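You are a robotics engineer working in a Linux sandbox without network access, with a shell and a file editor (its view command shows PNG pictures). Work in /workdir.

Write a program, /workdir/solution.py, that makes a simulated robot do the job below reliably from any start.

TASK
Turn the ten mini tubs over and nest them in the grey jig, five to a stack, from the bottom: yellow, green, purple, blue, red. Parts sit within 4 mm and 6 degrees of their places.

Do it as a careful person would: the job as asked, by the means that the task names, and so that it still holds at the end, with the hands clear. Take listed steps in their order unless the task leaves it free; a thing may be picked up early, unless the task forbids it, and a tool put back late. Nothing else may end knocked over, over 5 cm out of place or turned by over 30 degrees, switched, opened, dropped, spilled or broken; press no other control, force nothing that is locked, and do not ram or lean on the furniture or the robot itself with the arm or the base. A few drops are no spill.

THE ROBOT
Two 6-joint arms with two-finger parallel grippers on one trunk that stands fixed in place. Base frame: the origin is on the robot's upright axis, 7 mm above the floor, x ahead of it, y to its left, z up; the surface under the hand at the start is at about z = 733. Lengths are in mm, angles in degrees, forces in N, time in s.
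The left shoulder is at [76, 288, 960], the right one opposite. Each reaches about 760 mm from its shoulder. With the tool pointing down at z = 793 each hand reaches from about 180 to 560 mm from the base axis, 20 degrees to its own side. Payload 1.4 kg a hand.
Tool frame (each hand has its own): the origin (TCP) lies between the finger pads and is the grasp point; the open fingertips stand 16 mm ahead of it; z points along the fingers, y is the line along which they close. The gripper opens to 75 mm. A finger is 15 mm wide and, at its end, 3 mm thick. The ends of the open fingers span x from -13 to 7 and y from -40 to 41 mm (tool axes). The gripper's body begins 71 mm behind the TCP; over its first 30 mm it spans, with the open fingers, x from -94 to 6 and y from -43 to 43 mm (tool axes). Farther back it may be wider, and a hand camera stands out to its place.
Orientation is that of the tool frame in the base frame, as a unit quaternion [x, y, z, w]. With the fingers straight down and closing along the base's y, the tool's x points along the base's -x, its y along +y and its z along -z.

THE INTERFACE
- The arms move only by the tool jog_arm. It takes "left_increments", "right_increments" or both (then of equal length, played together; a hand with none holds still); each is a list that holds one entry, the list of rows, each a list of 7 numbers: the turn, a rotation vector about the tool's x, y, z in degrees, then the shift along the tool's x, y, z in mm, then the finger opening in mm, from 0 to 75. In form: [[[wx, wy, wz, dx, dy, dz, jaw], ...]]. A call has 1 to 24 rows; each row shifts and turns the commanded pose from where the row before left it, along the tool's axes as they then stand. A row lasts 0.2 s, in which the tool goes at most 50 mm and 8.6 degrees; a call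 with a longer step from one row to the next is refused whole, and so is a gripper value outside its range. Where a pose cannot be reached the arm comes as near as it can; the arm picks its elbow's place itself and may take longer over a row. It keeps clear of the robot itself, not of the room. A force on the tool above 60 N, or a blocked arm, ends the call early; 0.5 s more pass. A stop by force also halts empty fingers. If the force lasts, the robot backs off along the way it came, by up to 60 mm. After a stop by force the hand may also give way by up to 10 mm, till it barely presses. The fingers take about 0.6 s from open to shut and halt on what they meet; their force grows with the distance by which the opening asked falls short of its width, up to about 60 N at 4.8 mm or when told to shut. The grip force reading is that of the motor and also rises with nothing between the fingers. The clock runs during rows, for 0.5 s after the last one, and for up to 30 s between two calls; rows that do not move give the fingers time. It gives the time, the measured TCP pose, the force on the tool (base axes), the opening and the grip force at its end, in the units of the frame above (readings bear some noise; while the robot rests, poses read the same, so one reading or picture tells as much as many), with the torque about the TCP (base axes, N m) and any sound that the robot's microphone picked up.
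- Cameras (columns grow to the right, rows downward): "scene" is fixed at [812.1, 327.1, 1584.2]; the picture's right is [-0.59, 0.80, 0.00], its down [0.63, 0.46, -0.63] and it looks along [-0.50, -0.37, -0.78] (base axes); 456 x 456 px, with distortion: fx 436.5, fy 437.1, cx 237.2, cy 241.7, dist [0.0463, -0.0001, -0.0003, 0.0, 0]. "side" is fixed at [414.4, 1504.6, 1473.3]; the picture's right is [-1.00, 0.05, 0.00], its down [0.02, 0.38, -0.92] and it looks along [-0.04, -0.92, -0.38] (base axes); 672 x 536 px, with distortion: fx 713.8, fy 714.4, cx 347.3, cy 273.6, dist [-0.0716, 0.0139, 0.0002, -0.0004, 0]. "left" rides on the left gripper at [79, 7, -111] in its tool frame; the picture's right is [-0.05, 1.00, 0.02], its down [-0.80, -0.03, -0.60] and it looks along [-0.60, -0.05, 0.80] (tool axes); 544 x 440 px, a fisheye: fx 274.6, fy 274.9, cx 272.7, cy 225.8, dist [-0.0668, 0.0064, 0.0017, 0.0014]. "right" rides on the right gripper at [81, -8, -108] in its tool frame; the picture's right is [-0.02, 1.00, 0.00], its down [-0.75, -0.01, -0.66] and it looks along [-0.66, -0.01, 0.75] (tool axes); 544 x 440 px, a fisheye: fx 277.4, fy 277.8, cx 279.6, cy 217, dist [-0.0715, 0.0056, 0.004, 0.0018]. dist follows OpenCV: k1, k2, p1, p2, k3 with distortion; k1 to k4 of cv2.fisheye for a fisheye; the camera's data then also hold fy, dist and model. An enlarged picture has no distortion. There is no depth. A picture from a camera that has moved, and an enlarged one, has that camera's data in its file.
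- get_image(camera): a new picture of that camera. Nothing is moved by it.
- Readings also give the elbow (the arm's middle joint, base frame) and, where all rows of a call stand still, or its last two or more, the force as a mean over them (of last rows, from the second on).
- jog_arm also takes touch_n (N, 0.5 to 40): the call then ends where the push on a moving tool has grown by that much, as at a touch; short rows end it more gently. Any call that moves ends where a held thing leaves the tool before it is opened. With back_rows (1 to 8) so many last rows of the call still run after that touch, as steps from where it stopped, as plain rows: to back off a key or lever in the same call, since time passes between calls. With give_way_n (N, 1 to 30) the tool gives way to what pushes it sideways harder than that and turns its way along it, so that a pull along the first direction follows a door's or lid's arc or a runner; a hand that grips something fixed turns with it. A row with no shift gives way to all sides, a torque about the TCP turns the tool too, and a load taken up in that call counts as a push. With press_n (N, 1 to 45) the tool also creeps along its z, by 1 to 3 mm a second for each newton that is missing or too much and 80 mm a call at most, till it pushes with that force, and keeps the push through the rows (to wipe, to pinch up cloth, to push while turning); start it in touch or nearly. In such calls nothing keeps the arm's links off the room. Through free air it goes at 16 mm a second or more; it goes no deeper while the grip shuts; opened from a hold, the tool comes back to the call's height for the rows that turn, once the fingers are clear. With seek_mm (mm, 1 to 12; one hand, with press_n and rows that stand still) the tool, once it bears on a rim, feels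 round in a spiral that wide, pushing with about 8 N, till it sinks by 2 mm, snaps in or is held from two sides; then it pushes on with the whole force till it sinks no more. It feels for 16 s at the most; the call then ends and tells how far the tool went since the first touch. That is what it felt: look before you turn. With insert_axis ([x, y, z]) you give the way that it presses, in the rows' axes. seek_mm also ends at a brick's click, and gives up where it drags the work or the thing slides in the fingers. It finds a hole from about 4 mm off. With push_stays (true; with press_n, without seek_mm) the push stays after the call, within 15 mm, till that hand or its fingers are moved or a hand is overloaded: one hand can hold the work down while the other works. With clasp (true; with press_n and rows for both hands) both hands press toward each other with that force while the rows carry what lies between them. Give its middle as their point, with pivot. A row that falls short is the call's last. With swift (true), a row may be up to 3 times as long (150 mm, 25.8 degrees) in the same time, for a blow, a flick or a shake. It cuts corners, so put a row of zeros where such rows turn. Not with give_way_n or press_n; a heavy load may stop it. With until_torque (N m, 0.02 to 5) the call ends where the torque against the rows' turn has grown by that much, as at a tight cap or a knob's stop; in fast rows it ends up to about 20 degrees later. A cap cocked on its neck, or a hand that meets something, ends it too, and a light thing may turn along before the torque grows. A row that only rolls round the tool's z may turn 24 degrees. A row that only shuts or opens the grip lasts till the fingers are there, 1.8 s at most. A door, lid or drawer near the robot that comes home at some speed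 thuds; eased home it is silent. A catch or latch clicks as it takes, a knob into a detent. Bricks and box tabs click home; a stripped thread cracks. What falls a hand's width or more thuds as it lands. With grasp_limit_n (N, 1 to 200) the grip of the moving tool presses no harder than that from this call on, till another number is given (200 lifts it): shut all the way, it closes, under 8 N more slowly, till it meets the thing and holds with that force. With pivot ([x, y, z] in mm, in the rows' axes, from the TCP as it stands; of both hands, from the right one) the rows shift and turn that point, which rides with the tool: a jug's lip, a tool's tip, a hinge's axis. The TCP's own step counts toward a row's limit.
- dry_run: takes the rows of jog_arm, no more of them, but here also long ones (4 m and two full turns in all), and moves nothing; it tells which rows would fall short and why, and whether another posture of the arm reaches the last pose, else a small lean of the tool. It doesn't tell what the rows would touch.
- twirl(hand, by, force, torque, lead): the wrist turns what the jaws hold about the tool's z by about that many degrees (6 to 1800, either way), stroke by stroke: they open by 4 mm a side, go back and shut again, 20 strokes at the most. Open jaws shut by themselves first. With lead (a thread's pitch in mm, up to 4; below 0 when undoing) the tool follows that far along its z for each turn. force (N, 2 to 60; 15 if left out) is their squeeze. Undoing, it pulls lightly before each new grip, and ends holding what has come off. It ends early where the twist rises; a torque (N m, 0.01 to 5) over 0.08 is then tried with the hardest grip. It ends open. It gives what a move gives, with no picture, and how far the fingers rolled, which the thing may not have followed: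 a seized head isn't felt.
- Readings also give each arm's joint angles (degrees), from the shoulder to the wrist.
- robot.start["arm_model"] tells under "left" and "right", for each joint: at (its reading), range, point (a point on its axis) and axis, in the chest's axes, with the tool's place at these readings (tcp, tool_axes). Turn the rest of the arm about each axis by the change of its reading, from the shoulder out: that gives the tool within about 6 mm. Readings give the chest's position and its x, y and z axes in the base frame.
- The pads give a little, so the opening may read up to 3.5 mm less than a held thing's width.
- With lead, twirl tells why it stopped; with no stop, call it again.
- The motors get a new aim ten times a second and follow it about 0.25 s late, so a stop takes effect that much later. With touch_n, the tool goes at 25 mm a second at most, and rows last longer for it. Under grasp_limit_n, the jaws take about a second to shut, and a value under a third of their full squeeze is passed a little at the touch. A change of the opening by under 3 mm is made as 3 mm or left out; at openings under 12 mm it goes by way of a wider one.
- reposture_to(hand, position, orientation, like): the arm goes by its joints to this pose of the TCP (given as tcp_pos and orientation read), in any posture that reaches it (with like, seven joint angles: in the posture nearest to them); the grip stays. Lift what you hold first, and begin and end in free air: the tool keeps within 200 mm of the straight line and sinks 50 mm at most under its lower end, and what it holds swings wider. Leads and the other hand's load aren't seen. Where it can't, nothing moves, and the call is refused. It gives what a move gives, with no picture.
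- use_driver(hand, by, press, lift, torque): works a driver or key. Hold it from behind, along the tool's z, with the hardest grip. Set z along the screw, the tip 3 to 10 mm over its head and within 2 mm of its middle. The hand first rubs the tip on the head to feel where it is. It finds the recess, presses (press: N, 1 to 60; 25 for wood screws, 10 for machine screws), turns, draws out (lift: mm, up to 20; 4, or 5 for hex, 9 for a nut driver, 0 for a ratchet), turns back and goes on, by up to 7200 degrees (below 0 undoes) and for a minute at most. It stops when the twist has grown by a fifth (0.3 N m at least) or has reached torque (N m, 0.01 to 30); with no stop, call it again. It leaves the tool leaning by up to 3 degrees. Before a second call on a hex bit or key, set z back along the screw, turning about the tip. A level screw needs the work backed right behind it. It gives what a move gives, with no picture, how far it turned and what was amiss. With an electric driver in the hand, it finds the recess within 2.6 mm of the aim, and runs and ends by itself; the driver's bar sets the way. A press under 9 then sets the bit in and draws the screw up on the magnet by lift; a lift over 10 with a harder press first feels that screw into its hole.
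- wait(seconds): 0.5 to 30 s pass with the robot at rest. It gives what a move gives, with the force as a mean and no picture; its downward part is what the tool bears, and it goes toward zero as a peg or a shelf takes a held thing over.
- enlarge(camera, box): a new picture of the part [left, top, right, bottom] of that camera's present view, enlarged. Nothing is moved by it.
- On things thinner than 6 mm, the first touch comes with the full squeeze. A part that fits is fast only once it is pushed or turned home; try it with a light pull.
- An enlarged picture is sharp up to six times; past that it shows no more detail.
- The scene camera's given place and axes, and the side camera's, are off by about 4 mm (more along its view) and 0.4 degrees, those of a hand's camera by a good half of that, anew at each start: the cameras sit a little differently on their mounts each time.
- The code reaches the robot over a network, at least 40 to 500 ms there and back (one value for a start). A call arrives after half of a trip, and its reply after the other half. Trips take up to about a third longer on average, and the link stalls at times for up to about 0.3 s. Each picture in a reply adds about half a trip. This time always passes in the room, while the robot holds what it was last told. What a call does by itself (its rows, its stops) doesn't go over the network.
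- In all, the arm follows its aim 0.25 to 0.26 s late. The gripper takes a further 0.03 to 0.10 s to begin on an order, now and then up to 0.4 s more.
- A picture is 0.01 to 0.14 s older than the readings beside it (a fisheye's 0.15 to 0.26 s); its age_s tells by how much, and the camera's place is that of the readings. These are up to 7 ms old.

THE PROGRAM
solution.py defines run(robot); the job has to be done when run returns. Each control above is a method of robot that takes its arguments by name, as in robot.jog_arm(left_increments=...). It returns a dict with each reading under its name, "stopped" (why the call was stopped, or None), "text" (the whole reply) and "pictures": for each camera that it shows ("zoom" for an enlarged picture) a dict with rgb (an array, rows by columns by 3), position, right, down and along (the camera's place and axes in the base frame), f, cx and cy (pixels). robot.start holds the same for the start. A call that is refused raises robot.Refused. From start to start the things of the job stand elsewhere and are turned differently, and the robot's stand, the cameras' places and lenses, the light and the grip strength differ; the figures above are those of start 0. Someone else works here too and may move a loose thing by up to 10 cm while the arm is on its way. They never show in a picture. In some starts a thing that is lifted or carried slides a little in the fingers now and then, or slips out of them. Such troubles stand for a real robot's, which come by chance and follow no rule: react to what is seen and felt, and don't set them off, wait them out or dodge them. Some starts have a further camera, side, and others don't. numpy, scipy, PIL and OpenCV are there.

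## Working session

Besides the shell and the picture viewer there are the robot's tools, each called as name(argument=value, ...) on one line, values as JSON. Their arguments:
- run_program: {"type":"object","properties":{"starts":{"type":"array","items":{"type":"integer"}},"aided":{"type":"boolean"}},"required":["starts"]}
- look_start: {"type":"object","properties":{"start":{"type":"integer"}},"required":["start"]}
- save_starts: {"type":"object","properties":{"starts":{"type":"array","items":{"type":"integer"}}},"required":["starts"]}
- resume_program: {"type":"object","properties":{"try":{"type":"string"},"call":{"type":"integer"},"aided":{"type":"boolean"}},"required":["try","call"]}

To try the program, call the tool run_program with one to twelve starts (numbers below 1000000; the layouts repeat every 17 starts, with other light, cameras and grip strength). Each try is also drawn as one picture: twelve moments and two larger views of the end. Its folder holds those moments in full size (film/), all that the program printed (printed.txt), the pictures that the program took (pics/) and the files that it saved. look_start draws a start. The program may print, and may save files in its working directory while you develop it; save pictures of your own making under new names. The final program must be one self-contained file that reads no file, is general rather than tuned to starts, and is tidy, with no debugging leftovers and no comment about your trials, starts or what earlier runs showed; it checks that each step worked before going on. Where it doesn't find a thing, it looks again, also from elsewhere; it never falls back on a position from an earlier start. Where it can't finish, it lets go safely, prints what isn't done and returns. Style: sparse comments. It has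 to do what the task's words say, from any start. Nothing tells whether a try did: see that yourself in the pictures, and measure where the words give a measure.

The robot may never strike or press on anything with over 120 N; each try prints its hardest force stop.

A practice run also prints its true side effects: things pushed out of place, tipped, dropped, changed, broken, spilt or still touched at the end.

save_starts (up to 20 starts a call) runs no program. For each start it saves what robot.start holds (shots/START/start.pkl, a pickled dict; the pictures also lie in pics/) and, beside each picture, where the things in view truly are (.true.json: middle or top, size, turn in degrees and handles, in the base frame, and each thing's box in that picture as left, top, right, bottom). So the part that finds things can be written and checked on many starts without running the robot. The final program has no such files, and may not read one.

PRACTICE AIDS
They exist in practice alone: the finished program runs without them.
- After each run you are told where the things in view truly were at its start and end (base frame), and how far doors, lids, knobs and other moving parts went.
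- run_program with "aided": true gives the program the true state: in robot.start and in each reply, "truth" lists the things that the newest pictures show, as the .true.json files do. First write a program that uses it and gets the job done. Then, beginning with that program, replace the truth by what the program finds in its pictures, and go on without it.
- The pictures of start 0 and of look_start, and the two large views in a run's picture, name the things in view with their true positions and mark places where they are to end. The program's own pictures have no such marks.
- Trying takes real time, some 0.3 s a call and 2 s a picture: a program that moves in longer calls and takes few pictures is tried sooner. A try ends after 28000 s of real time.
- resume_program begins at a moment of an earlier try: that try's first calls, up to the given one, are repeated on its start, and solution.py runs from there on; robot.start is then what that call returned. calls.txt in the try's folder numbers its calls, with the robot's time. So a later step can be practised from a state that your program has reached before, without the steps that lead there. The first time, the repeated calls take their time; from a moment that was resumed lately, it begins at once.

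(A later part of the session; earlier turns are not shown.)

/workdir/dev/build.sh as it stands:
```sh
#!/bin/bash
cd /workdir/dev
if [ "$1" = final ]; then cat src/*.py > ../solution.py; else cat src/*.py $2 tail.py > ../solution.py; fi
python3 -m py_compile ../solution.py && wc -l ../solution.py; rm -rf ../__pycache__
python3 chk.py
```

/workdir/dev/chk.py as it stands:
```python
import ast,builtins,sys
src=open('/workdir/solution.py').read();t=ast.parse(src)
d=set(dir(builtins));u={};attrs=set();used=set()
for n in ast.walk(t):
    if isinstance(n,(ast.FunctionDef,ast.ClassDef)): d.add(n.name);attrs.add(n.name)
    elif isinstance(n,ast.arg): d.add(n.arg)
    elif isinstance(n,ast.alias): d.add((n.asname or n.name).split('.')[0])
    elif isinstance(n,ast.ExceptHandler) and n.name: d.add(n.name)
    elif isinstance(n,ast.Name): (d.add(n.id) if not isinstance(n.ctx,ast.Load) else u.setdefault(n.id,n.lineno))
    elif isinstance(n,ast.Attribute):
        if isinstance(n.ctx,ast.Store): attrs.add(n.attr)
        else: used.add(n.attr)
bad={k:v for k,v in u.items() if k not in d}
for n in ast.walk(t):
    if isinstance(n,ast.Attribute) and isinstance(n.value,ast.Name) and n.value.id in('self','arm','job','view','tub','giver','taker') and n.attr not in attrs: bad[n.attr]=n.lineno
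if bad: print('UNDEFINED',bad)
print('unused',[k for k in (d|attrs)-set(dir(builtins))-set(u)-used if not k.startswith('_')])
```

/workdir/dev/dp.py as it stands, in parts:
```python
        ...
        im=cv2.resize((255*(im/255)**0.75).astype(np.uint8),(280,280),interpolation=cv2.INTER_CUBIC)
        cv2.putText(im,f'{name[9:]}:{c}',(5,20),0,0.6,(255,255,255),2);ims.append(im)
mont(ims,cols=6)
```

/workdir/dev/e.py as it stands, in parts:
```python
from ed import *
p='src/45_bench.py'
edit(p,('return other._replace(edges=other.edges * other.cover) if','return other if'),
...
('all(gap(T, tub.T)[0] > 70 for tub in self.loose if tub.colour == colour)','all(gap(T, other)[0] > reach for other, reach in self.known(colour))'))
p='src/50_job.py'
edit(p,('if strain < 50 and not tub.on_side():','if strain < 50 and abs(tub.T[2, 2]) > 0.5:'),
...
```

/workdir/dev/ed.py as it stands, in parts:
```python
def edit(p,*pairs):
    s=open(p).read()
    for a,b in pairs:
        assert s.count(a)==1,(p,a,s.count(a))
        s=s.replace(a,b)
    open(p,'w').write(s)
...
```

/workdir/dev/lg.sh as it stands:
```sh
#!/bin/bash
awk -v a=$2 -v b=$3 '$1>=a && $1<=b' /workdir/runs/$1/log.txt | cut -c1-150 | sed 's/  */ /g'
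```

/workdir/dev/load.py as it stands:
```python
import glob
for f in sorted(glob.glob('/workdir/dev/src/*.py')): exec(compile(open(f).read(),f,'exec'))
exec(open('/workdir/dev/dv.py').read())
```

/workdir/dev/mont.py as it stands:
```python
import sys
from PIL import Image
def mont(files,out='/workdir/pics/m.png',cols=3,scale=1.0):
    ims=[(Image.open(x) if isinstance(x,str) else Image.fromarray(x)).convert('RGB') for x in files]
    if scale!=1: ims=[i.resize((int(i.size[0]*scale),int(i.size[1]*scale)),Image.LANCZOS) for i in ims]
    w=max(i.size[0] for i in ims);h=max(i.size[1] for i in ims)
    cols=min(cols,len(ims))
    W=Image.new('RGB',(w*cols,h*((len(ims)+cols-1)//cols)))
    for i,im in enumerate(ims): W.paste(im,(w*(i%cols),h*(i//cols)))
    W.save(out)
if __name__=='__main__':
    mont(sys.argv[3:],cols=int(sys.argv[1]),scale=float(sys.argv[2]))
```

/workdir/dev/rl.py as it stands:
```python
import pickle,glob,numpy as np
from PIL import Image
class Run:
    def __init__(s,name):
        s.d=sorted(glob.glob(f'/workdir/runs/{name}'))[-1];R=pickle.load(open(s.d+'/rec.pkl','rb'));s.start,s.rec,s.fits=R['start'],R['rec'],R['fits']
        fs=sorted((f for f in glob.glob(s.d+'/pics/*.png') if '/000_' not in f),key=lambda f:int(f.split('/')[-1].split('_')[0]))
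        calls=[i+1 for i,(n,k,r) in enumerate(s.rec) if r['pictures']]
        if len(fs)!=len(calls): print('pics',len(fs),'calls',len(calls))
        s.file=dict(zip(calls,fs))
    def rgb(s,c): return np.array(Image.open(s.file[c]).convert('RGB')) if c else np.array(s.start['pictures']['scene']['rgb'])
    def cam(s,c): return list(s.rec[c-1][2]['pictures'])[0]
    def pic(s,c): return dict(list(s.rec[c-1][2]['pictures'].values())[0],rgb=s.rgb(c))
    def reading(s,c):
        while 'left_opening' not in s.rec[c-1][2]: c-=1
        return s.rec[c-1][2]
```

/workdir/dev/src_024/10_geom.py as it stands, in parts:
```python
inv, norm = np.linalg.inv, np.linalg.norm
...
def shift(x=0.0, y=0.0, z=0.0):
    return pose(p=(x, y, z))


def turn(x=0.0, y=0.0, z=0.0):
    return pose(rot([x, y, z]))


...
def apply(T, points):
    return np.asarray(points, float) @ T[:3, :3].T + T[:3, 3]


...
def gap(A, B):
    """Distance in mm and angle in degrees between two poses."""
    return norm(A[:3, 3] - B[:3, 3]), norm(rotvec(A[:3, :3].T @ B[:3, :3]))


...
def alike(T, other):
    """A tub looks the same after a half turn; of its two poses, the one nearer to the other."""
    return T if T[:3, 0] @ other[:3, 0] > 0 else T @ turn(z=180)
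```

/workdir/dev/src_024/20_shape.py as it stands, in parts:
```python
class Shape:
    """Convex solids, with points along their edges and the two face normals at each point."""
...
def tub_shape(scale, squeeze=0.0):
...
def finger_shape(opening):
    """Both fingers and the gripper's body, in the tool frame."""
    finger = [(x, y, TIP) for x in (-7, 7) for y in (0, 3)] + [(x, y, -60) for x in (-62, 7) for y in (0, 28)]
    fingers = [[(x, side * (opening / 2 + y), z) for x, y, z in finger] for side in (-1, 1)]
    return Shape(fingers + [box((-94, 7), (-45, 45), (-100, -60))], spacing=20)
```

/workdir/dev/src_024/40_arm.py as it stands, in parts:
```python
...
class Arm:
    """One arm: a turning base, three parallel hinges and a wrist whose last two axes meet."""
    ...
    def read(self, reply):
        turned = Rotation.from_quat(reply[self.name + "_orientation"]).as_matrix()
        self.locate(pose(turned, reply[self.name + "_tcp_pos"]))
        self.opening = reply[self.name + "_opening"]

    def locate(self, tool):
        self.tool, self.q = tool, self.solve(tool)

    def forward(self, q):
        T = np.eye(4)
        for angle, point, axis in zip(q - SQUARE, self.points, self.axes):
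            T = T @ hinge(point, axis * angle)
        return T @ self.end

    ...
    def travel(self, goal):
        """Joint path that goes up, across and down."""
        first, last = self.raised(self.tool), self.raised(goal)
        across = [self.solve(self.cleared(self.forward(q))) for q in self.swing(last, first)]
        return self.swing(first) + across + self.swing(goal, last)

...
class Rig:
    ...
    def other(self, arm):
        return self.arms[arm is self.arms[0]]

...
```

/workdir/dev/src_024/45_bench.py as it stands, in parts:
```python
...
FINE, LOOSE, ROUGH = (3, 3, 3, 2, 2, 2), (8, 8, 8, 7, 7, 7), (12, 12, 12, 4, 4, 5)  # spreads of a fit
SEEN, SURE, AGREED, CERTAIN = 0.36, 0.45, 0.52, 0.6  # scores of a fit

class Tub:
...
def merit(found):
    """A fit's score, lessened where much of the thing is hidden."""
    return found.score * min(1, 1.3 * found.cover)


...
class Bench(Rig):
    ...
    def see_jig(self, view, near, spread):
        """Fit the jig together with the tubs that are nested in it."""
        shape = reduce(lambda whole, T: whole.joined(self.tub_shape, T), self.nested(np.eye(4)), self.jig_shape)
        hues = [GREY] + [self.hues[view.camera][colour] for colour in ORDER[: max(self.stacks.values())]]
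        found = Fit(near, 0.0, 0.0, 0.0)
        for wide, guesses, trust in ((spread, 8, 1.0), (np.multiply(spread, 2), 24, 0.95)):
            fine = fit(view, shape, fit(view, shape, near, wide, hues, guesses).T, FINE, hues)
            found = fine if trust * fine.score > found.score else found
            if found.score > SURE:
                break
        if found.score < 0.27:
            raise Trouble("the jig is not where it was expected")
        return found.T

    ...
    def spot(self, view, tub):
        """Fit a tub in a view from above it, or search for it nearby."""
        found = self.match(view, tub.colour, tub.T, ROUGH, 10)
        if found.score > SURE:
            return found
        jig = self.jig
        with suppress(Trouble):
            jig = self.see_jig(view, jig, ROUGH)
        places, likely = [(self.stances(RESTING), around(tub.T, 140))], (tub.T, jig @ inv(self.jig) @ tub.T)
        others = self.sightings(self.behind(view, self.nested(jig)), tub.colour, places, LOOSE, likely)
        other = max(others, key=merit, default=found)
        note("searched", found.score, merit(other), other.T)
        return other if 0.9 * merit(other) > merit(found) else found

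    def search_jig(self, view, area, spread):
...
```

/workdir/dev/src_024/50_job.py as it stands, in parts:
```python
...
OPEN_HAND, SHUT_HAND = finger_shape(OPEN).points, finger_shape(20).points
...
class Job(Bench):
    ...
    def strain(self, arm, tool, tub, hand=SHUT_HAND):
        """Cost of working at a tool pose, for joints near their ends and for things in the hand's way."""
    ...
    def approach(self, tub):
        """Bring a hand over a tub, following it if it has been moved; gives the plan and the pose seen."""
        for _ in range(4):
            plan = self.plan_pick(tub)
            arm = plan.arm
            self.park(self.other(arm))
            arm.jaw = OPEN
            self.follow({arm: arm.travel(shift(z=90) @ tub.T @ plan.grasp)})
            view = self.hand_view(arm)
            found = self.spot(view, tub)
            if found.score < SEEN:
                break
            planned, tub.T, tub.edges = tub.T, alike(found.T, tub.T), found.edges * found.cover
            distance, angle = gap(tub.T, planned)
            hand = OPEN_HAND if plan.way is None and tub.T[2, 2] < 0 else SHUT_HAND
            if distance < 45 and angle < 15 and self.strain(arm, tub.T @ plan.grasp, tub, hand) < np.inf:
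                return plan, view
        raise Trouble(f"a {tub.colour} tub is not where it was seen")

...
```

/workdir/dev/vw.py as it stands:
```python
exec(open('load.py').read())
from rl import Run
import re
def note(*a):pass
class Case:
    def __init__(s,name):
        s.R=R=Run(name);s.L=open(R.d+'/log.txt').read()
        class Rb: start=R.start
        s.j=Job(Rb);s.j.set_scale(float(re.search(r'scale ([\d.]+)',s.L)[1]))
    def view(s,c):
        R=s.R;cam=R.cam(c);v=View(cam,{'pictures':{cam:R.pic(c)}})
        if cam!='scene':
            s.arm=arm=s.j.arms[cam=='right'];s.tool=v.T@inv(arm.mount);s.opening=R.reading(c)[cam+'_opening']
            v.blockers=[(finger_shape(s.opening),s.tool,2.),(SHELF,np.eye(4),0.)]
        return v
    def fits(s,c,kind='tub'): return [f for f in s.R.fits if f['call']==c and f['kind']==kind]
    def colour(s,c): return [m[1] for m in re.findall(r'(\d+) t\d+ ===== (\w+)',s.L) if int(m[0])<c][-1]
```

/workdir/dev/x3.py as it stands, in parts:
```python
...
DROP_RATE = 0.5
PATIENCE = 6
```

```bash
cd /workdir/dev && python3 - <<'EOF'
from ed import *
edit('src/45_bench.py',
('''        other = max(others, key=merit, default=found)
        note("searched", found.score, merit(other), other.T)
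        return other if 0.9 * merit(other) > merit(found) else found
''','''        ratings = [merit(found)] + [merit(other) * (0.9 - gap(other.T, tub.T)[0] / 800) for other in others]
        note("searched", found.score, max(ratings), [found, *others][np.argmax(ratings)].T)
        return [found, *others][np.argmax(ratings)]
'''))
edit('src/50_job.py',
('''            if found.score < SEEN:
                break
            planned, tub.T, tub.edges = tub.T, alike(found.T, tub.T), found.edges * found.cover
            distance, angle = gap(tub.T, planned)
            hand = OPEN_HAND if plan.way is None and tub.T[2, 2] < 0 else SHUT_HAND
            if distance < 45 and angle < 15 and self.strain(arm, tub.T @ plan.grasp, tub, hand) < np.inf:
''','''            distance, angle = gap(alike(found.T, tub.T), tub.T)
            as_planned = distance < 45 and angle < 15
            if found.score < (FAINT if as_planned else SEEN):
                break
            tub.T, tub.edges = alike(found.T, tub.T), found.edges * found.cover
            hand = OPEN_HAND if plan.way is None and tub.T[2, 2] < 0 else SHUT_HAND
            if as_planned and self.strain(arm, tub.T @ plan.grasp, tub, hand) < np.inf:
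'''))
edit('src/45_bench.py',('SEEN, SURE, AGREED, CERTAIN = 0.36, 0.45, 0.52, 0.6','FAINT, SEEN, SURE, AGREED, CERTAIN = 0.27, 0.36, 0.45, 0.52, 0.6'),
('if found.score < 0.27:','if found.score < FAINT:'))
EOF
cat dr.sh; ./dr.sh 022 | cut -c1-150 | head -120
```

```text
#!/bin/bash
for d in /workdir/runs/$1*; do echo; echo "## ${d##*/}"; grep -E "DROP|TROUBLE|RESULT|Error|!! ref" $d/log.txt | grep -v "on purpose" | sed -E 's/ +/ /g; s/ t[0-9]+//; s/RESULT ([0-9]).*/R\1/; s/TROUBLE (a [a-z]+ tub )?//; s/could not be gripped where it lay/shoved/; s/is not where it was /not /; s/does not sit in its seat/unseated/; s/the fingers did not close.*/misgrip/; s/\]\[.*/]/; s/\.[0-9]//g' | awk '{if ($0 ~ /DROP/) printf "\n"; printf "%s;", $0}'; done

## 022_start34
 45 R0; 78 R0; 88 shoved;
130 DROP green rim [449 -51 939];163 shoved;180 shoved;210 shoved;240 shoved;261 unseated;
## 022_start36

 27 DROP yellow rim [552 -172 898]; 56 R0; 87 R0;
109 DROP green rim [594 -73 973];140 R1;
162 DROP green rim [609 5 968];185 shoved;212 R1;212 unseated;218 something holds the left hand back;233 shoved;267 unseated;283 not seen;
## 022_start38

 15 DROP yellow base [516 18 982]; 49 R0;
 61 DROP yellow base [459 -313 937];102 R0;115 shoved;154 R1;185 R1;
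194 DROP purple base [478 -23 964];225 R2;257 R2;
277 DROP blue rim [458 0 960];305 R3;
330 DROP blue rim [404 18 1053];359 R3;363 not expected;
383 DROP red base [376 43 936];424 R4;452 R4;
## 022_start40

 26 DROP yellow rim [442 8 921]; 58 R0; 91 R0;120 R1;149 R1;179 R2;
199 DROP purple rim [458 14 994];227 shoved;242 shoved;259 shoved;274 shoved;292 unseated;315 shoved;
## 022_start42
 40 R0; 72 R0;
 96 DROP green rim [479 13 936];125 R1;
148 DROP green rim [472 29 997];186 R1;
209 DROP purple rim [436 -11 1027];240 R2;
251 DROP purple base [345 268 890];292 R2;323 R3;
332 DROP blue base [610 359 913];347 not expected;360 not expected;377 shoved;421 R3;
433 DROP red base [307 111 938];473 R4;
483 DROP red base [408 -275 911];524 R4;
## 022_start45

 16 DROP yellow base [572 18 973]; 45 R0; 78 R0;108 R1;136 R1;
145 DROP purple base [518 -18 1019];189 R2;206 R2;
218 DROP blue base [403 -241 936];257 R3;
268 DROP blue base [505 25 1014];303 shoved;335 shoved;361 not seen;387 not seen;413 not seen;445 shoved;
## 022_start48
 40 R0; 76 R0;
 88 DROP green base [410 -2 973];116 R1;143 R1;
152 DROP purple base [528 -189 938];181 R2;
191 DROP purple base [484 7 982];224 R2;
234 DROP blue base [371 -173 921];261 shoved;287 R3;
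297 DROP blue base [607 55 982];338 R3;368 R4;
377 DROP red base [436 0 1026];406 R4;
## 022_start49
 34 R0; 69 R0;
 94 DROP green rim [530 109 908];122 R1;153 R1;183 R2;
203 DROP purple rim [526 20 995];223 misgrip;250 R2;
270 DROP blue rim [463 3 1029];299 R3;332 R3;
342 DROP red base [399 92 943];385 R4;395 stopped in row 6 (right hand): the held thing left the tool; the commanded pose is now the measured one;435 
```

```bash
cd /workdir/dev && sed -i 's/^PATIENCE = 6//' x3.py && ./build.sh dev x3.py && rm -rf src_025 && cp -r src src_025
```

```text
1383 ../solution.py
unused []
```

run_program(starts=[130,131,132,133,134,135,137,138])

```text
start 130: the program ran to its end; ended at 1233 s after 459 calls; force stops 0; side effects: mini blue1 was dropped, not set down; picture: runs/025_start130/film.png
truly, at the start (base frame, mm): 
truly, at the end (base frame, mm): mini tub middle [477.0, -132.0, 771.0], turned -10.0 degrees; mini tub middle [500.0, -7.0, 771.0], turned -10.0 degrees; mini tub middle [500.0, -7.0, 783.0], turned 170.0 degrees; mini tub middle [477.0, -132.0, 783.0], turned -10.0 degrees; mini tub middle [477.0, -132.0, 795.0], turned -10.0 degrees; mini tub middle [500.0, -7.0, 795.0], turned -10.0 degrees; mini tub middle [500.0, -7.0, 807.0], turned -10.0 degrees; mini tub middle [477.0, -132.0, 807.0], turned -10.0 degrees; mini tub middle [500.0, -7.0, 820.0], turned -10.0 degrees; mini tub middle [477.0, -132.0, 820.0], turned 170.0 degrees

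start 131: the program ran to its end; ended at 1504 s after 450 calls; force stops 0; side effects: mini green2 on the floor; picture: runs/025_start131/film.png
truly, at the start (base frame, mm): 
truly, at the end (base frame, mm): 
Not done: 8 of the ten tubs are not nested (a yellow tub is not where it was seen).

start 132: the program ran to its end; ended at 1169 s after 449 calls; force stops 0; side effects: mini green2 was dropped, not set down; picture: runs/025_start132/film.png
truly, at the start (base frame, mm): 
truly, at the end (base frame, mm): mini tub middle [433.0, 38.0, 778.0], turned 9.0 degrees; mini tub middle [413.0, 168.0, 778.0], turned 9.0 degrees; mini tub middle [433.0, 38.0, 790.0], turned 9.0 degrees; mini tub middle [413.0, 168.0, 790.0], turned 9.0 degrees; mini tub middle [433.0, 38.0, 802.0], turned 9.0 degrees; mini tub middle [413.0, 168.0, 803.0], turned 9.0 degrees; mini tub middle [413.0, 168.0, 815.0], turned 9.0 degrees; mini tub middle [433.0, 38.0, 815.0], turned 9.0 degrees; mini tub middle [433.0, 38.0, 827.0], turned 9.0 degrees; mini tub middle [413.0, 168.0, 828.0], turned 9.0 degrees

start 133: the program ran to its end; ended at 934 s after 372 calls; force stops 0; side effects: mini green2 was dropped, not set down; picture: runs/025_start133/film.png
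truly, at the start (base frame, mm): 
truly, at the end (base frame, mm): mini tub middle [471.0, -29.0, 770.0], turned 166.0 degrees; mini tub middle [442.0, -144.0, 770.0], turned -14.0 degrees; mini tub middle [471.0, -29.0, 782.0], turned 166.0 degrees; mini tub middle [442.0, -144.0, 782.0], turned -14.0 degrees; mini tub middle [442.0, -144.0, 793.0], turned -14.0 degrees; mini tub middle [471.0, -29.0, 793.0], turned -14.0 degrees; mini tub middle [471.0, -29.0, 804.0], turned -14.0 degrees; mini tub middle [442.0, -144.0, 804.0], turned -14.0 degrees; mini tub middle [442.0, -144.0, 816.0], turned 166.0 degrees; mini tub middle [471.0, -29.0, 816.0], turned -14.0 degrees

start 134: the program ran to its end; ended at 1193 s after 425 calls; force stops 0; side effects: mini blue1 was dropped, not set down; mini purple2 was dropped, not set down; mini yellow2 was dropped, not set down; mini red1 was dropped, not set down; picture: runs/025_start134/film.png
truly, at the start (base frame, mm): 
truly, at the end (base frame, mm): mini tub middle [560.0, -7.0, 774.0], turned 10.0 degrees; mini tub middle [538.0, 120.0, 774.0], turned 11.0 degrees; mini tub middle [538.0, 120.0, 786.0], turned 11.0 degrees; mini tub middle [560.0, -7.0, 786.0], turned 10.0 degrees; mini tub middle [538.0, 120.0, 798.0], turned 11.0 degrees; mini tub middle [560.0, -7.0, 798.0], turned -170.0 degrees; mini tub middle [538.0, 120.0, 811.0], turned 11.0 degrees; mini tub middle [560.0, -7.0, 811.0], turned 10.0 degrees; mini tub middle [560.0, -7.0, 823.0], turned 10.0 degrees; mini tub middle [538.0, 120.0, 823.0], turned 11.0 degrees

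start 135: the program ran to its end; ended at 2415 s after 685 calls; force stops 0; side effects: none; picture: runs/025_start135/film.png
truly, at the start (base frame, mm): 
truly, at the end (base frame, mm): mini tub middle [416.0, -61.0, 777.0], turned -8.0 degrees; mini tub middle [452.0, 331.0, 778.0], turned -111.0 degrees; mini tub middle [464.0, 326.0, 782.0], turned 69.0 degrees; mini tub middle [416.0, -61.0, 790.0], turned -8.0 degrees; mini tub middle [514.0, 213.0, 771.0], turned 12.0 degrees; mini tub middle [334.0, 291.0, 771.0], turned 59.0 degrees; mini tub middle [416.0, 645.0, 771.0], turned 111.0 degrees; mini tub middle [514.0, 213.0, 784.0], turned 12.0 degrees; mini tub middle [303.0, 118.0, 771.0], turned -93.0 degrees; mini tub middle [269.0, -393.0, 771.0], turned -9.0 degrees
Not done: 5 of the ten tubs are not nested (the fingers did not close properly on a green tub).

start 137: the program ran to its end; ended at 1514 s after 504 calls; force stops 0; side effects: mini purple2 is still touched; picture: runs/025_start137/film.png
truly, at the start (base frame, mm): 
truly, at the end (base frame, mm): 
Not done: 5 of the ten tubs are not nested (a purple tub is not where it was expected).

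start 138: the program ran to its end; ended at 2004 s after 621 calls; force stops 0; side effects: mini blue1 on the floor; picture: runs/025_start138/film.png
truly, at the start (base frame, mm): 
truly, at the end (base frame, mm): 
Not done: 3 of the ten tubs are not nested (a blue tub is not where it was seen).
```

```bash
cd /workdir/dev && ./dr.sh 025 | cut -c1-250; echo; ./dr.sh 023_start103
```

```text
## 025_start130

 15 DROP yellow base [551 2 984]; 51 R0;
 71 DROP yellow rim [517 -47 979];104 R0;136 R1;
145 DROP green base [495 214 976];181 cannot be set in the jig as it is held;214 R1;242 R2;272 R2;
292 DROP blue rim [495 -10 911];321 R3;352 R3;
376 DROP red rim [490 -11 970];404 R4;
428 DROP red rim [498 -101 1070];458 R4;
## 025_start131

 26 DROP yellow rim [507 -47 951]; 56 R0; 56 unseated; 61 R0;
 86 DROP yellow rim [519 -86 1023];109 stopped in row 23 (left hand): the held thing left the tool; the commanded pose is now the measured one;144 R0;174 R1;
197 DROP green rim [473 -4 1008];226 not seen;251 not seen;282 shoved;322 R1;322 unseated;336 unseated;353 not seen;387 shoved;422 shoved;447 not seen;
## 025_start132

 27 DROP yellow rim [433 49 912]; 58 R0;
 67 DROP yellow base [521 -206 960];108 R0;
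133 DROP green rim [422 156 956];156 unseated;191 R0;210 R1;
232 DROP green rim [398 189 909];246 R1;277 R2;306 R2;336 R3;
357 DROP blue rim [456 54 1009];388 R3;419 R4;448 R4;
## 025_start133

 26 DROP yellow rim [478 -39 974]; 63 R0; 68 not expected; 97 cannot be set in the jig as it is held;128 R0;159 R1;
179 DROP green rim [439 -139 895];198 R1;225 R2;252 R2;283 R3;312 R3;341 R4;371 R4;
## 025_start134
 34 R0;
 43 DROP yellow base [521 -17 1013]; 91 R0;119 R1;129 stopped in row 8 (left hand): the held thing left the tool; the commanded pose is now the measured one;
159 DROP green rim [463 20 1019];177 shoved;202 R1;
211 DROP purple base [480 0 1021];241 R2;270 R2;
279 DROP blue base [463 -186 959];317 R3;345 R3;
355 DROP red base [392 103 953];396 R4;424 R4;
## 025_start135

 17 DROP yellow base [560 78 979]; 60 R0; 93 R0;
103 DROP green base [347 46 986];149 R1;
160 DROP green base [354 389 929];200 R1;
223 DROP purple rim [395 23 1046];251 R2;
273 DROP purple rim [409 -33 960];290 misgrip;315 R2;
326 DROP blue base [422 18 1018];357 not seen;388 misgrip;414 not seen;467 R3;470 not seen;507 unseated;526 not seen;546 shoved;561 shoved;575 shoved;598 unseated;617 not seen;646 not seen;681 misgrip;
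## 025_start137

 18 DROP yellow base [612 167 954]; 58 R0; 86 R0;
 97 DROP green base [406 -98 905];139 R1;169 R1;
189 DROP purple rim [539 -6 994];247 R2;250 not seen;275 not seen;307 misgrip;335 not expected;363 not expected;389 not seen;418 not expected;446 not expected;472 not seen;500 not expected;
## 025_start138
 38 R0; 71 R0;100 R1;127 R1;
149 DROP purple rim [542 -77 1070];167 shoved;185 cannot be set in the jig as it is held;218 R2;
241 DROP purple rim [498 41 1099];284 R2;
305 DROP blue rim [496 -81 1084];361 R3;384 not seen;410 not seen;436 not seen;462 not seen;487 not seen;514 not expected;540 not seen;566 not seen;592 not seen;618 not seen;


## 023_start103
 30 stopped in row 19 (right hand): the held thing left the tool; the commanded pose is now the measured one; 57 R0; 85 R0;115 R1;144 R1;173 R2;200 R2;229 R3;260 R3;289 R4;320 R4;
```

```bash
cd /workdir/dev && cat > mv.py <<'EOF'
# raw pictures of given calls (next picture at or after the call)
import sys,numpy as np,cv2
from mont import mont
from rl import Run
ims=[]
for a in sys.argv[1:]:
    if 'start' in a: R=Run(a);name=a;continue
    cam={'s':'scene','l':'left','r':'right'}.get(a[-1]);n=int(a.rstrip('slr'))
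    c=next(c for c in R.file if c>=n and (cam is None or R.cam(c)==cam))
    im=R.rgb(c);im=(255*(im/255)**0.75).astype(np.uint8)
    im=cv2.resize(im,None,fx=340/im.shape[0],fy=340/im.shape[0],interpolation=cv2.INTER_AREA)
    cv2.putText(im,f'{name[9:]}:{c}',(5,20),0,0.6,(255,255,255),2);ims.append(im)
mont(ims,cols=4)
EOF
rm -f ../pics/m.png; python3 mv.py 025_start131 197s 201l 201r 222 025_start137 189s 193l 193r 250 025_start138 305s 309l 309r 384 025_start135 326s 330l 330r 357; for a in "131 197 226" "137 189 275" "138 305 384" "135 326 357"; do set -- $a; echo "## $1"; ./lg.sh 025_start$1 $2 $3 | grep -E "TAKEN|plan|searched|TROUBLE|RESULT|heard"; done
```

```text
## 131
198 t518 !! jog_arm ['heard: thud']
199 t520 !! jog_arm ['heard: thud']
200 t520 TROUBLE dropped on purpose
223 t580 green 0.497 [490.0 51.5 814.6][-0.4 -78.0 -133.6] TAKEN
223 t580 plan right 34.8 [45.7 37.8 18.7][156.6 -6.8 -60.1] None tub [490.0 51.5 814.6][-0.4 -78.0 -133.6]
226 t599 searched 0.284 0.302 [458.9 58.1 816.2][-29.6 -88.0 -122.2]
226 t599 TROUBLE a green tub is not where it was seen
## 137
190 t447 !! jog_arm ['heard: thud']
192 t449 TROUBLE dropped on purpose
215 t539 plan left -9.342 [0.0 0.0 -23.2][0.0 0.0 0.0] None tub [429.4 209.9 763.7][-2.2 178.5 -0.0]
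247 t609 RESULT 2 [-0.5 1.9 -1.4][0.5 -0.9 0.1]
247 t609 plan left 0 [-46.5 0.9 52.6][92.2 64.6 64.2] [4.6 -79.9 28.0] tub [354.4 204.8 787.8][-63.4 58.4 75.8]
250 t617 searched 0 0 [354.8 184.2 803.7][-62.3 55.2 74.3]
250 t617 TROUBLE a purple tub is not where it was seen
272 t688 purple 0.53 [538.7 -23.0 896.3][-115.7 -77.0 -36.0] TAKEN
272 t688 plan right 38.33 [-36.0 0.0 -23.2][0.0 0.0 180.0] None tub [538.7 -23.0 896.3][-115.7 -77.0 -36.0]
275 t712 searched 0 0 [542.8 -12.8 884.4][-111.0 -78.8 -39.8]
275 t712 TROUBLE a purple tub is not where it was seen
## 138
307 t750 !! jog_arm ['heard: thud']
308 t750 TROUBLE dropped on purpose
331 t848 plan left -16.46 [6.9 0.0 -16.7][0.0 -48.0 0.0] None tub [697.3 228.5 762.4][4.3 179.0 0.5]
361 t928 RESULT 3 [-2.5 2.6 -5.6][0.2 0.5 0.2]
381 t1009 blue 0.524 [537.7 -127.7 895.9][-127.2 -54.3 -34.6] TAKEN
381 t1009 plan right 39.86 [0.0 0.0 -22.0][0.0 0.0 180.0] None tub [537.7 -127.7 895.9][-127.2 -54.3 -34.6]
384 t1039 searched 0 0 [545.8 -128.5 897.3][-127.8 -58.4 -36.2]
384 t1039 TROUBLE a blue tub is not where it was seen
## 135
327 t886 !! jog_arm ['heard: thud']
329 t888 TROUBLE dropped on purpose
352 t1012 blue 0.543 [445.4 85.4 854.5][-3.3 -54.2 -102.0] TAKEN
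352 t1012 plan left -4.506 [30.2 43.6 25.1][164.6 -3.3 -29.0] None tub [445.4 85.4 854.5][-3.3 -54.2 -102.0]
355 t1050 searched 0.215 0.226 [478.6 112.5 778.0][11.3 -102.9 -136.0]
355 t1050 plan left 8.917 [3.7 22.5 54.5][107.3 -42.2 4.1] [16.5 -78.3 28.0] tub [478.6 112.5 778.0][11.3 -102.9 -136.0]
357 t1059 searched 0 0 [472.5 93.1 783.0][9.9 -96.1 -138.8]
357 t1059 TROUBLE a blue tub is not where it was seen
```

View /workdir/pics/m.png

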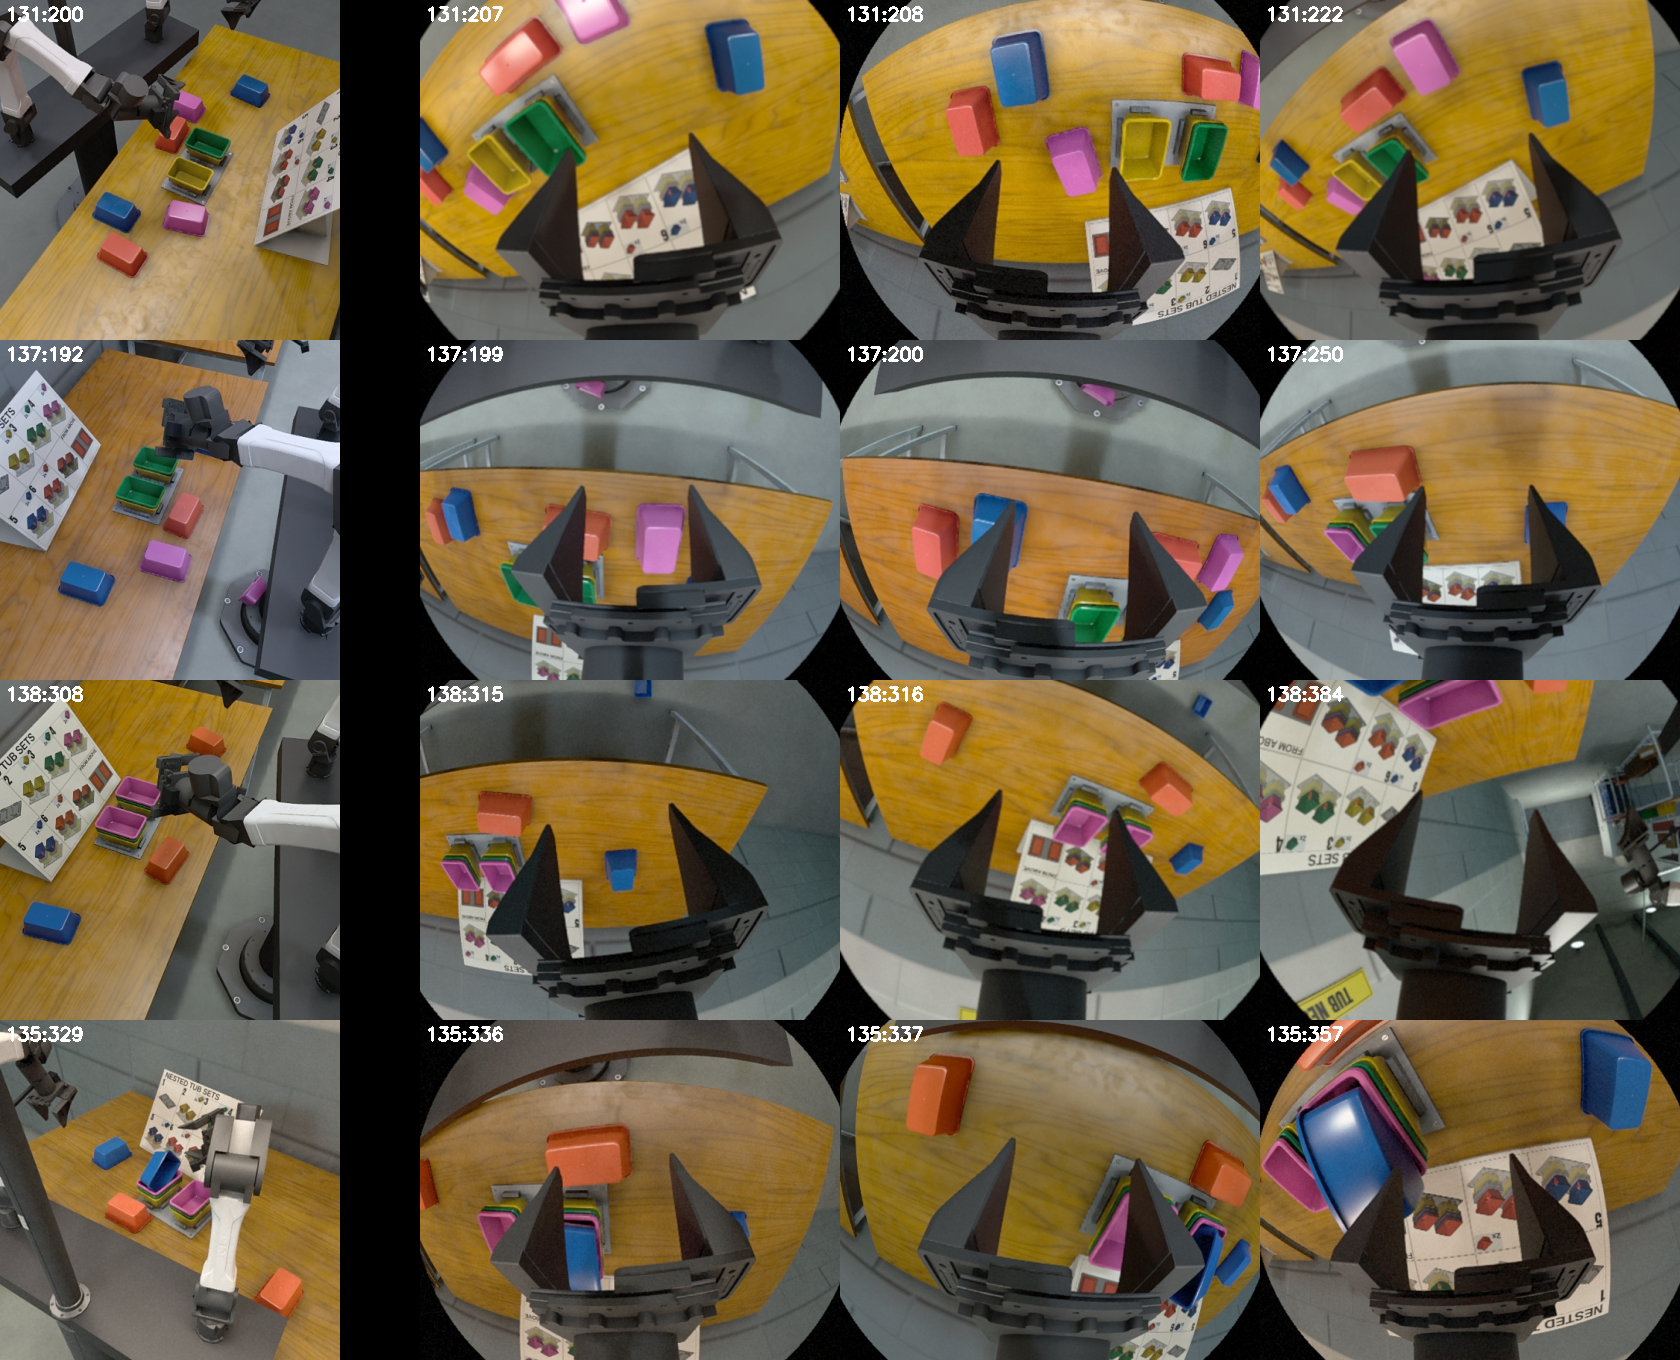

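```bash
cd /workdir/dev && cat > sl.py <<'EOF'
exec(open('vw.py').read())
import os
for d in sorted(glob.glob('/workdir/runs/0[12]*')+glob.glob('/workdir/runs/03*')):
    if not os.path.exists(d+'/rec.pkl') or 'left the tool' not in open(d+'/log.txt').read(): continue
    rec=pickle.load(open(d+'/rec.pkl','rb'))['rec']
    for i,(n,k,r) in enumerate(rec):
        if r['stopped'] and 'left the tool' in r['stopped']:
            h='right' if 'right' in r['stopped'][:40] else 'left'
            g=max(j for j in range(i) if rec[j][1].get('grasp_limit_n') and h+'_increments' in rec[j][1])
            G=rec[g][2]
            print(d[14:],i+1,h,'open',G[h+'_opening'],'dt',round(r['t']-G['t'],1),'from',np.round(G[h+'_tcp_pos']),'at',np.round(r[h+'_tcp_pos']),r['stopped'][:18])
EOF
python3 sl.py
```

```text
011_start6 86 right open 69.3 dt 2.5 from [281. -84. 784.] at [281. -84. 852.] stopped in row 6 (
018_start14 120 left open 55.9 dt 4.9 from [388. 310. 782.] at [458. 244. 937.] stopped in row 9 (
020_start10 216 right open 68.9 dt 2.4 from [ 255. -224.  785.] at [ 253. -224.  845.] stopped in row 5 (
020_start10 348 right open 68.2 dt 6.4 from [ 252. -392.  789.] at [ 465. -187.  937.] stopped in row 14 
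020_start21 15 left open 59.1 dt 6.4 from [461. 205. 775.] at [507. 133. 946.] stopped in row 10 
021_start45 57 right open 65.3 dt 3.0 from [ 540. -437.  792.] at [ 539. -436.  848.] stopped in row 6 (
022_start49 393 right open 66.0 dt 3.0 from [ 534. -323.  788.] at [ 534. -323.  849.] stopped in row 6 (
023_start100 278 right open 67.8 dt 6.5 from [ 536. -317.  783.] at [ 566. -238.  957.] stopped in row 9 (
023_start103 28 right open 6.5 dt 13.9 from [ 392.  -23. 1081.] at [527. -38. 853.] stopped in row 19 
023_start105 216 right open 67.3 dt 2.4 from [ 408. -202.  785.] at [ 410. -203.  844.] stopped in row 6 (
023_start105 237 right open 67.3 dt 5.8 from [ 431. -201.  785.] at [ 458. -170.  955.] stopped in row 7 (
023_start105 344 right open 67.3 dt 2.9 from [ 408. -358.  783.] at [ 409. -358.  842.] stopped in row 5 (
023_start107 48 right open 68.6 dt 3.0 from [ 643. -253.  808.] at [ 647. -254.  873.] stopped in row 6 (
024_start113 199 right open 67.0 dt 5.5 from [ 382. -262.  784.] at [ 392. -257.  975.] stopped in row 4 (
025_start131 107 left open 6.0 dt 8.4 from [400. -50. 795.] at [464. -29. 860.] stopped in row 23 
025_start134 127 left open 68.6 dt 3.7 from [354. 420. 781.] at [352. 418. 877.] stopped in row 8 (
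```

```bash
cd /workdir && ls shots/6 shots/6/* | head -20; python3 - <<'EOF'
import json,glob
for s in range(17):
    out=set()
    for f in glob.glob(f'/workdir/shots/{s}/**/*.true.json',recursive=True):
        d=json.load(open(f))
        for t in (d if isinstance(d,list) else d.get('things',[])):
            if 'tub' not in t.get('name',''): out.add(json.dumps({k:v for k,v in t.items() if k!='box'}))
    print(s,out)
EOF
```

```text
shots/6/start.pkl

shots/6:
pics
start.pkl

shots/6/pics:
000_left.json
000_left.png
000_left.true.json
000_right.json
000_right.png
000_right.true.json
000_scene.json
000_scene.png
000_scene.true.json
000_side.json
000_side.png
000_side.true.json
0 set()
1 set()
2 set()
3 set()
4 {'{"name": "leaflet", "centre": [661.0, -13.0, 873.0], "size": [451.0, 207.0, 285.0], "yaw": -94.0, "tilt": 0, "foot_top_z": [730.0, 1015.0]}'}
5 set()
6 {'{"name": "leaflet", "centre": [716.0, 68.0, 864.0], "size": [419.0, 192.0, 265.0], "yaw": -72.0, "tilt": 0, "foot_top_z": [732.0, 996.0]}'}
7 set()
8 set()
9 set()
10 set()
11 set()
12 set()
13 set()
14 set()
15 set()
16 set()
```

```bash
cd /workdir/dev && cat > fk3.py <<'EOF'
exec(open('vw.py').read())
D={}
for f in sys.argv[1:]: D.update(pickle.load(open(f,'rb')))
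for name,(st,log) in D.items():
    arms={n:Arm(n,st) for n in('left','right')};lay=int(name[9:])%17;jig=log[-1]['jig']
    L={4:shift(661,-13,735)@turn(z=-4),6:shift(716,68,735)@turn(z=18)}.get(lay,shift(jig[0,3]+280,jig[1,3],735))
    tent=Shape([[(x,y,z) for y in(-225,225) for x,z in((-104,0),(104,0),(0,285))]],spacing=500)
    w=[];far=0
    for e in log:
        if e['who'] in('survey','lift') or (e['who']=='hand_over' and e['ih'] is None): continue
        arm=arms[e['arm']];arm.locate(e['A']);arm.load=None
        if e['ih'] is not None: arm.load=Tub('red',np.eye(4));arm.load.in_hand=e['ih']
        hand=finger_shape(e['jaw']).points
        loc=np.r_[hand,apply(e['ih'],tub_shape(e['scale']).points[::3])] if e['ih'] is not None else hand
        P=np.vstack([apply(arm.forward(q),loc) for q in arm.travel(e['B'])]);d=tent.distance(apply(inv(L),P))
        w.append((round(d.min()),e['who'],P[d.argmin()].round().tolist()))
    print(name,lay,jig[:2,3].round(),sorted(w)[:2])
EOF
python3 fk3.py fkA.pkl fkB.pkl
```

```text
023_start100 15 [546.  57.] [(25, 'hand_over', [775.0, -183.0, 952.0]), (53, 'hand_over', [705.0, -186.0, 845.0])]
023_start101 16 [415.   5.] [(9, 'hand_over', [667.0, 198.0, 971.0]), (40, 'hand_over', [627.0, 74.0, 952.0])]
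023_start102 0 [398. -50.] [(45, 'hand_over', [603.0, -166.0, 946.0]), (56, 'hand_over', [589.0, 49.0, 940.0])]
023_start103 1 [570. -12.] [(70, 'hand_over', [708.0, -307.0, 834.0]), (77, 'hand_over', [701.0, 199.0, 837.0])]
023_start104 2 [ 573. -114.] [(63, 'hand_over', [758.0, 171.0, 942.0]), (85, 'hand_over', [696.0, 99.0, 835.0])]
023_start105 3 [561.  22.] [(72, 'hand_over', [696.0, 234.0, 833.0]), (97, 'hand_over', [713.0, 259.0, 954.0])]
023_start106 4 [386.  25.] [(20, 'hand_over', [638.0, 177.0, 979.0]), (29, 'hand_over', [596.0, -142.0, 951.0])]
023_start107 5 [489.  96.] [(20, 'hand_over', [682.0, -88.0, 840.0]), (30, 'hand_over', [716.0, -153.0, 961.0])]
023_start108 6 [421.  49.] [(-8, 'hand_over', [639.0, 263.0, 961.0]), (57, 'hand_over', [586.0, 170.0, 936.0])]
023_start109 7 [479. -64.] [(23, 'hand_over', [711.0, 176.0, 955.0]), (49, 'hand_over', [641.0, 164.0, 838.0])]
023_start110 8 [450.  38.] [(-2, 'hand_over', [716.0, 246.0, 975.0]), (60, 'approach', [644.0, 323.0, 955.0])]
023_start111 9 [512. 120.] [(4, 'hand_over', [722.0, -77.0, 841.0]), (50, 'approach', [683.0, -112.0, 868.0])]
020_start10 10 [386. -49.] [(25, 'hand_over', [619.0, -188.0, 963.0]), (31, 'hand_over', [602.0, 42.0, 935.0])]
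020_start13 13 [419. 107.] [(36, 'hand_over', [640.0, -103.0, 965.0]), (50, 'hand_over', [625.0, 207.0, 962.0])]
020_start16 16 [424.  -5.] [(10, 'hand_over', [675.0, 203.0, 968.0]), (42, 'hand_over', [641.0, -212.0, 967.0])]
020_start18 1 [553. -14.] [(63, 'hand_over', [744.0, -229.0, 960.0]), (80, 'hand_over', [679.0, -191.0, 832.0])]
020_start21 4 [394.   4.] [(11, 'hand_over', [614.0, -161.0, 952.0]), (14, 'hand_over', [641.0, 181.0, 969.0])]
020_start23 6 [416.  40.] [(-2, 'hand_over', [628.0, 265.0, 953.0]), (60, 'hand_over', [689.0, -92.0, 991.0])]
020_start24 7 [486. -76.] [(12, 'hand_over', [724.0, 161.0, 941.0]), (47, 'hand_over', [648.0, 149.0, 832.0])]
020_start25 8 [466.  18.] [(-3, 'hand_over', [731.0, 223.0, 967.0]), (59, 'approach', [656.0, 298.0, 942.0])]
020_start29 12 [475.  -6.] [(-10, 'hand_over', [739.0, -211.0, 948.0]), (29, 'approach', [683.0, -257.0, 907.0])]
```

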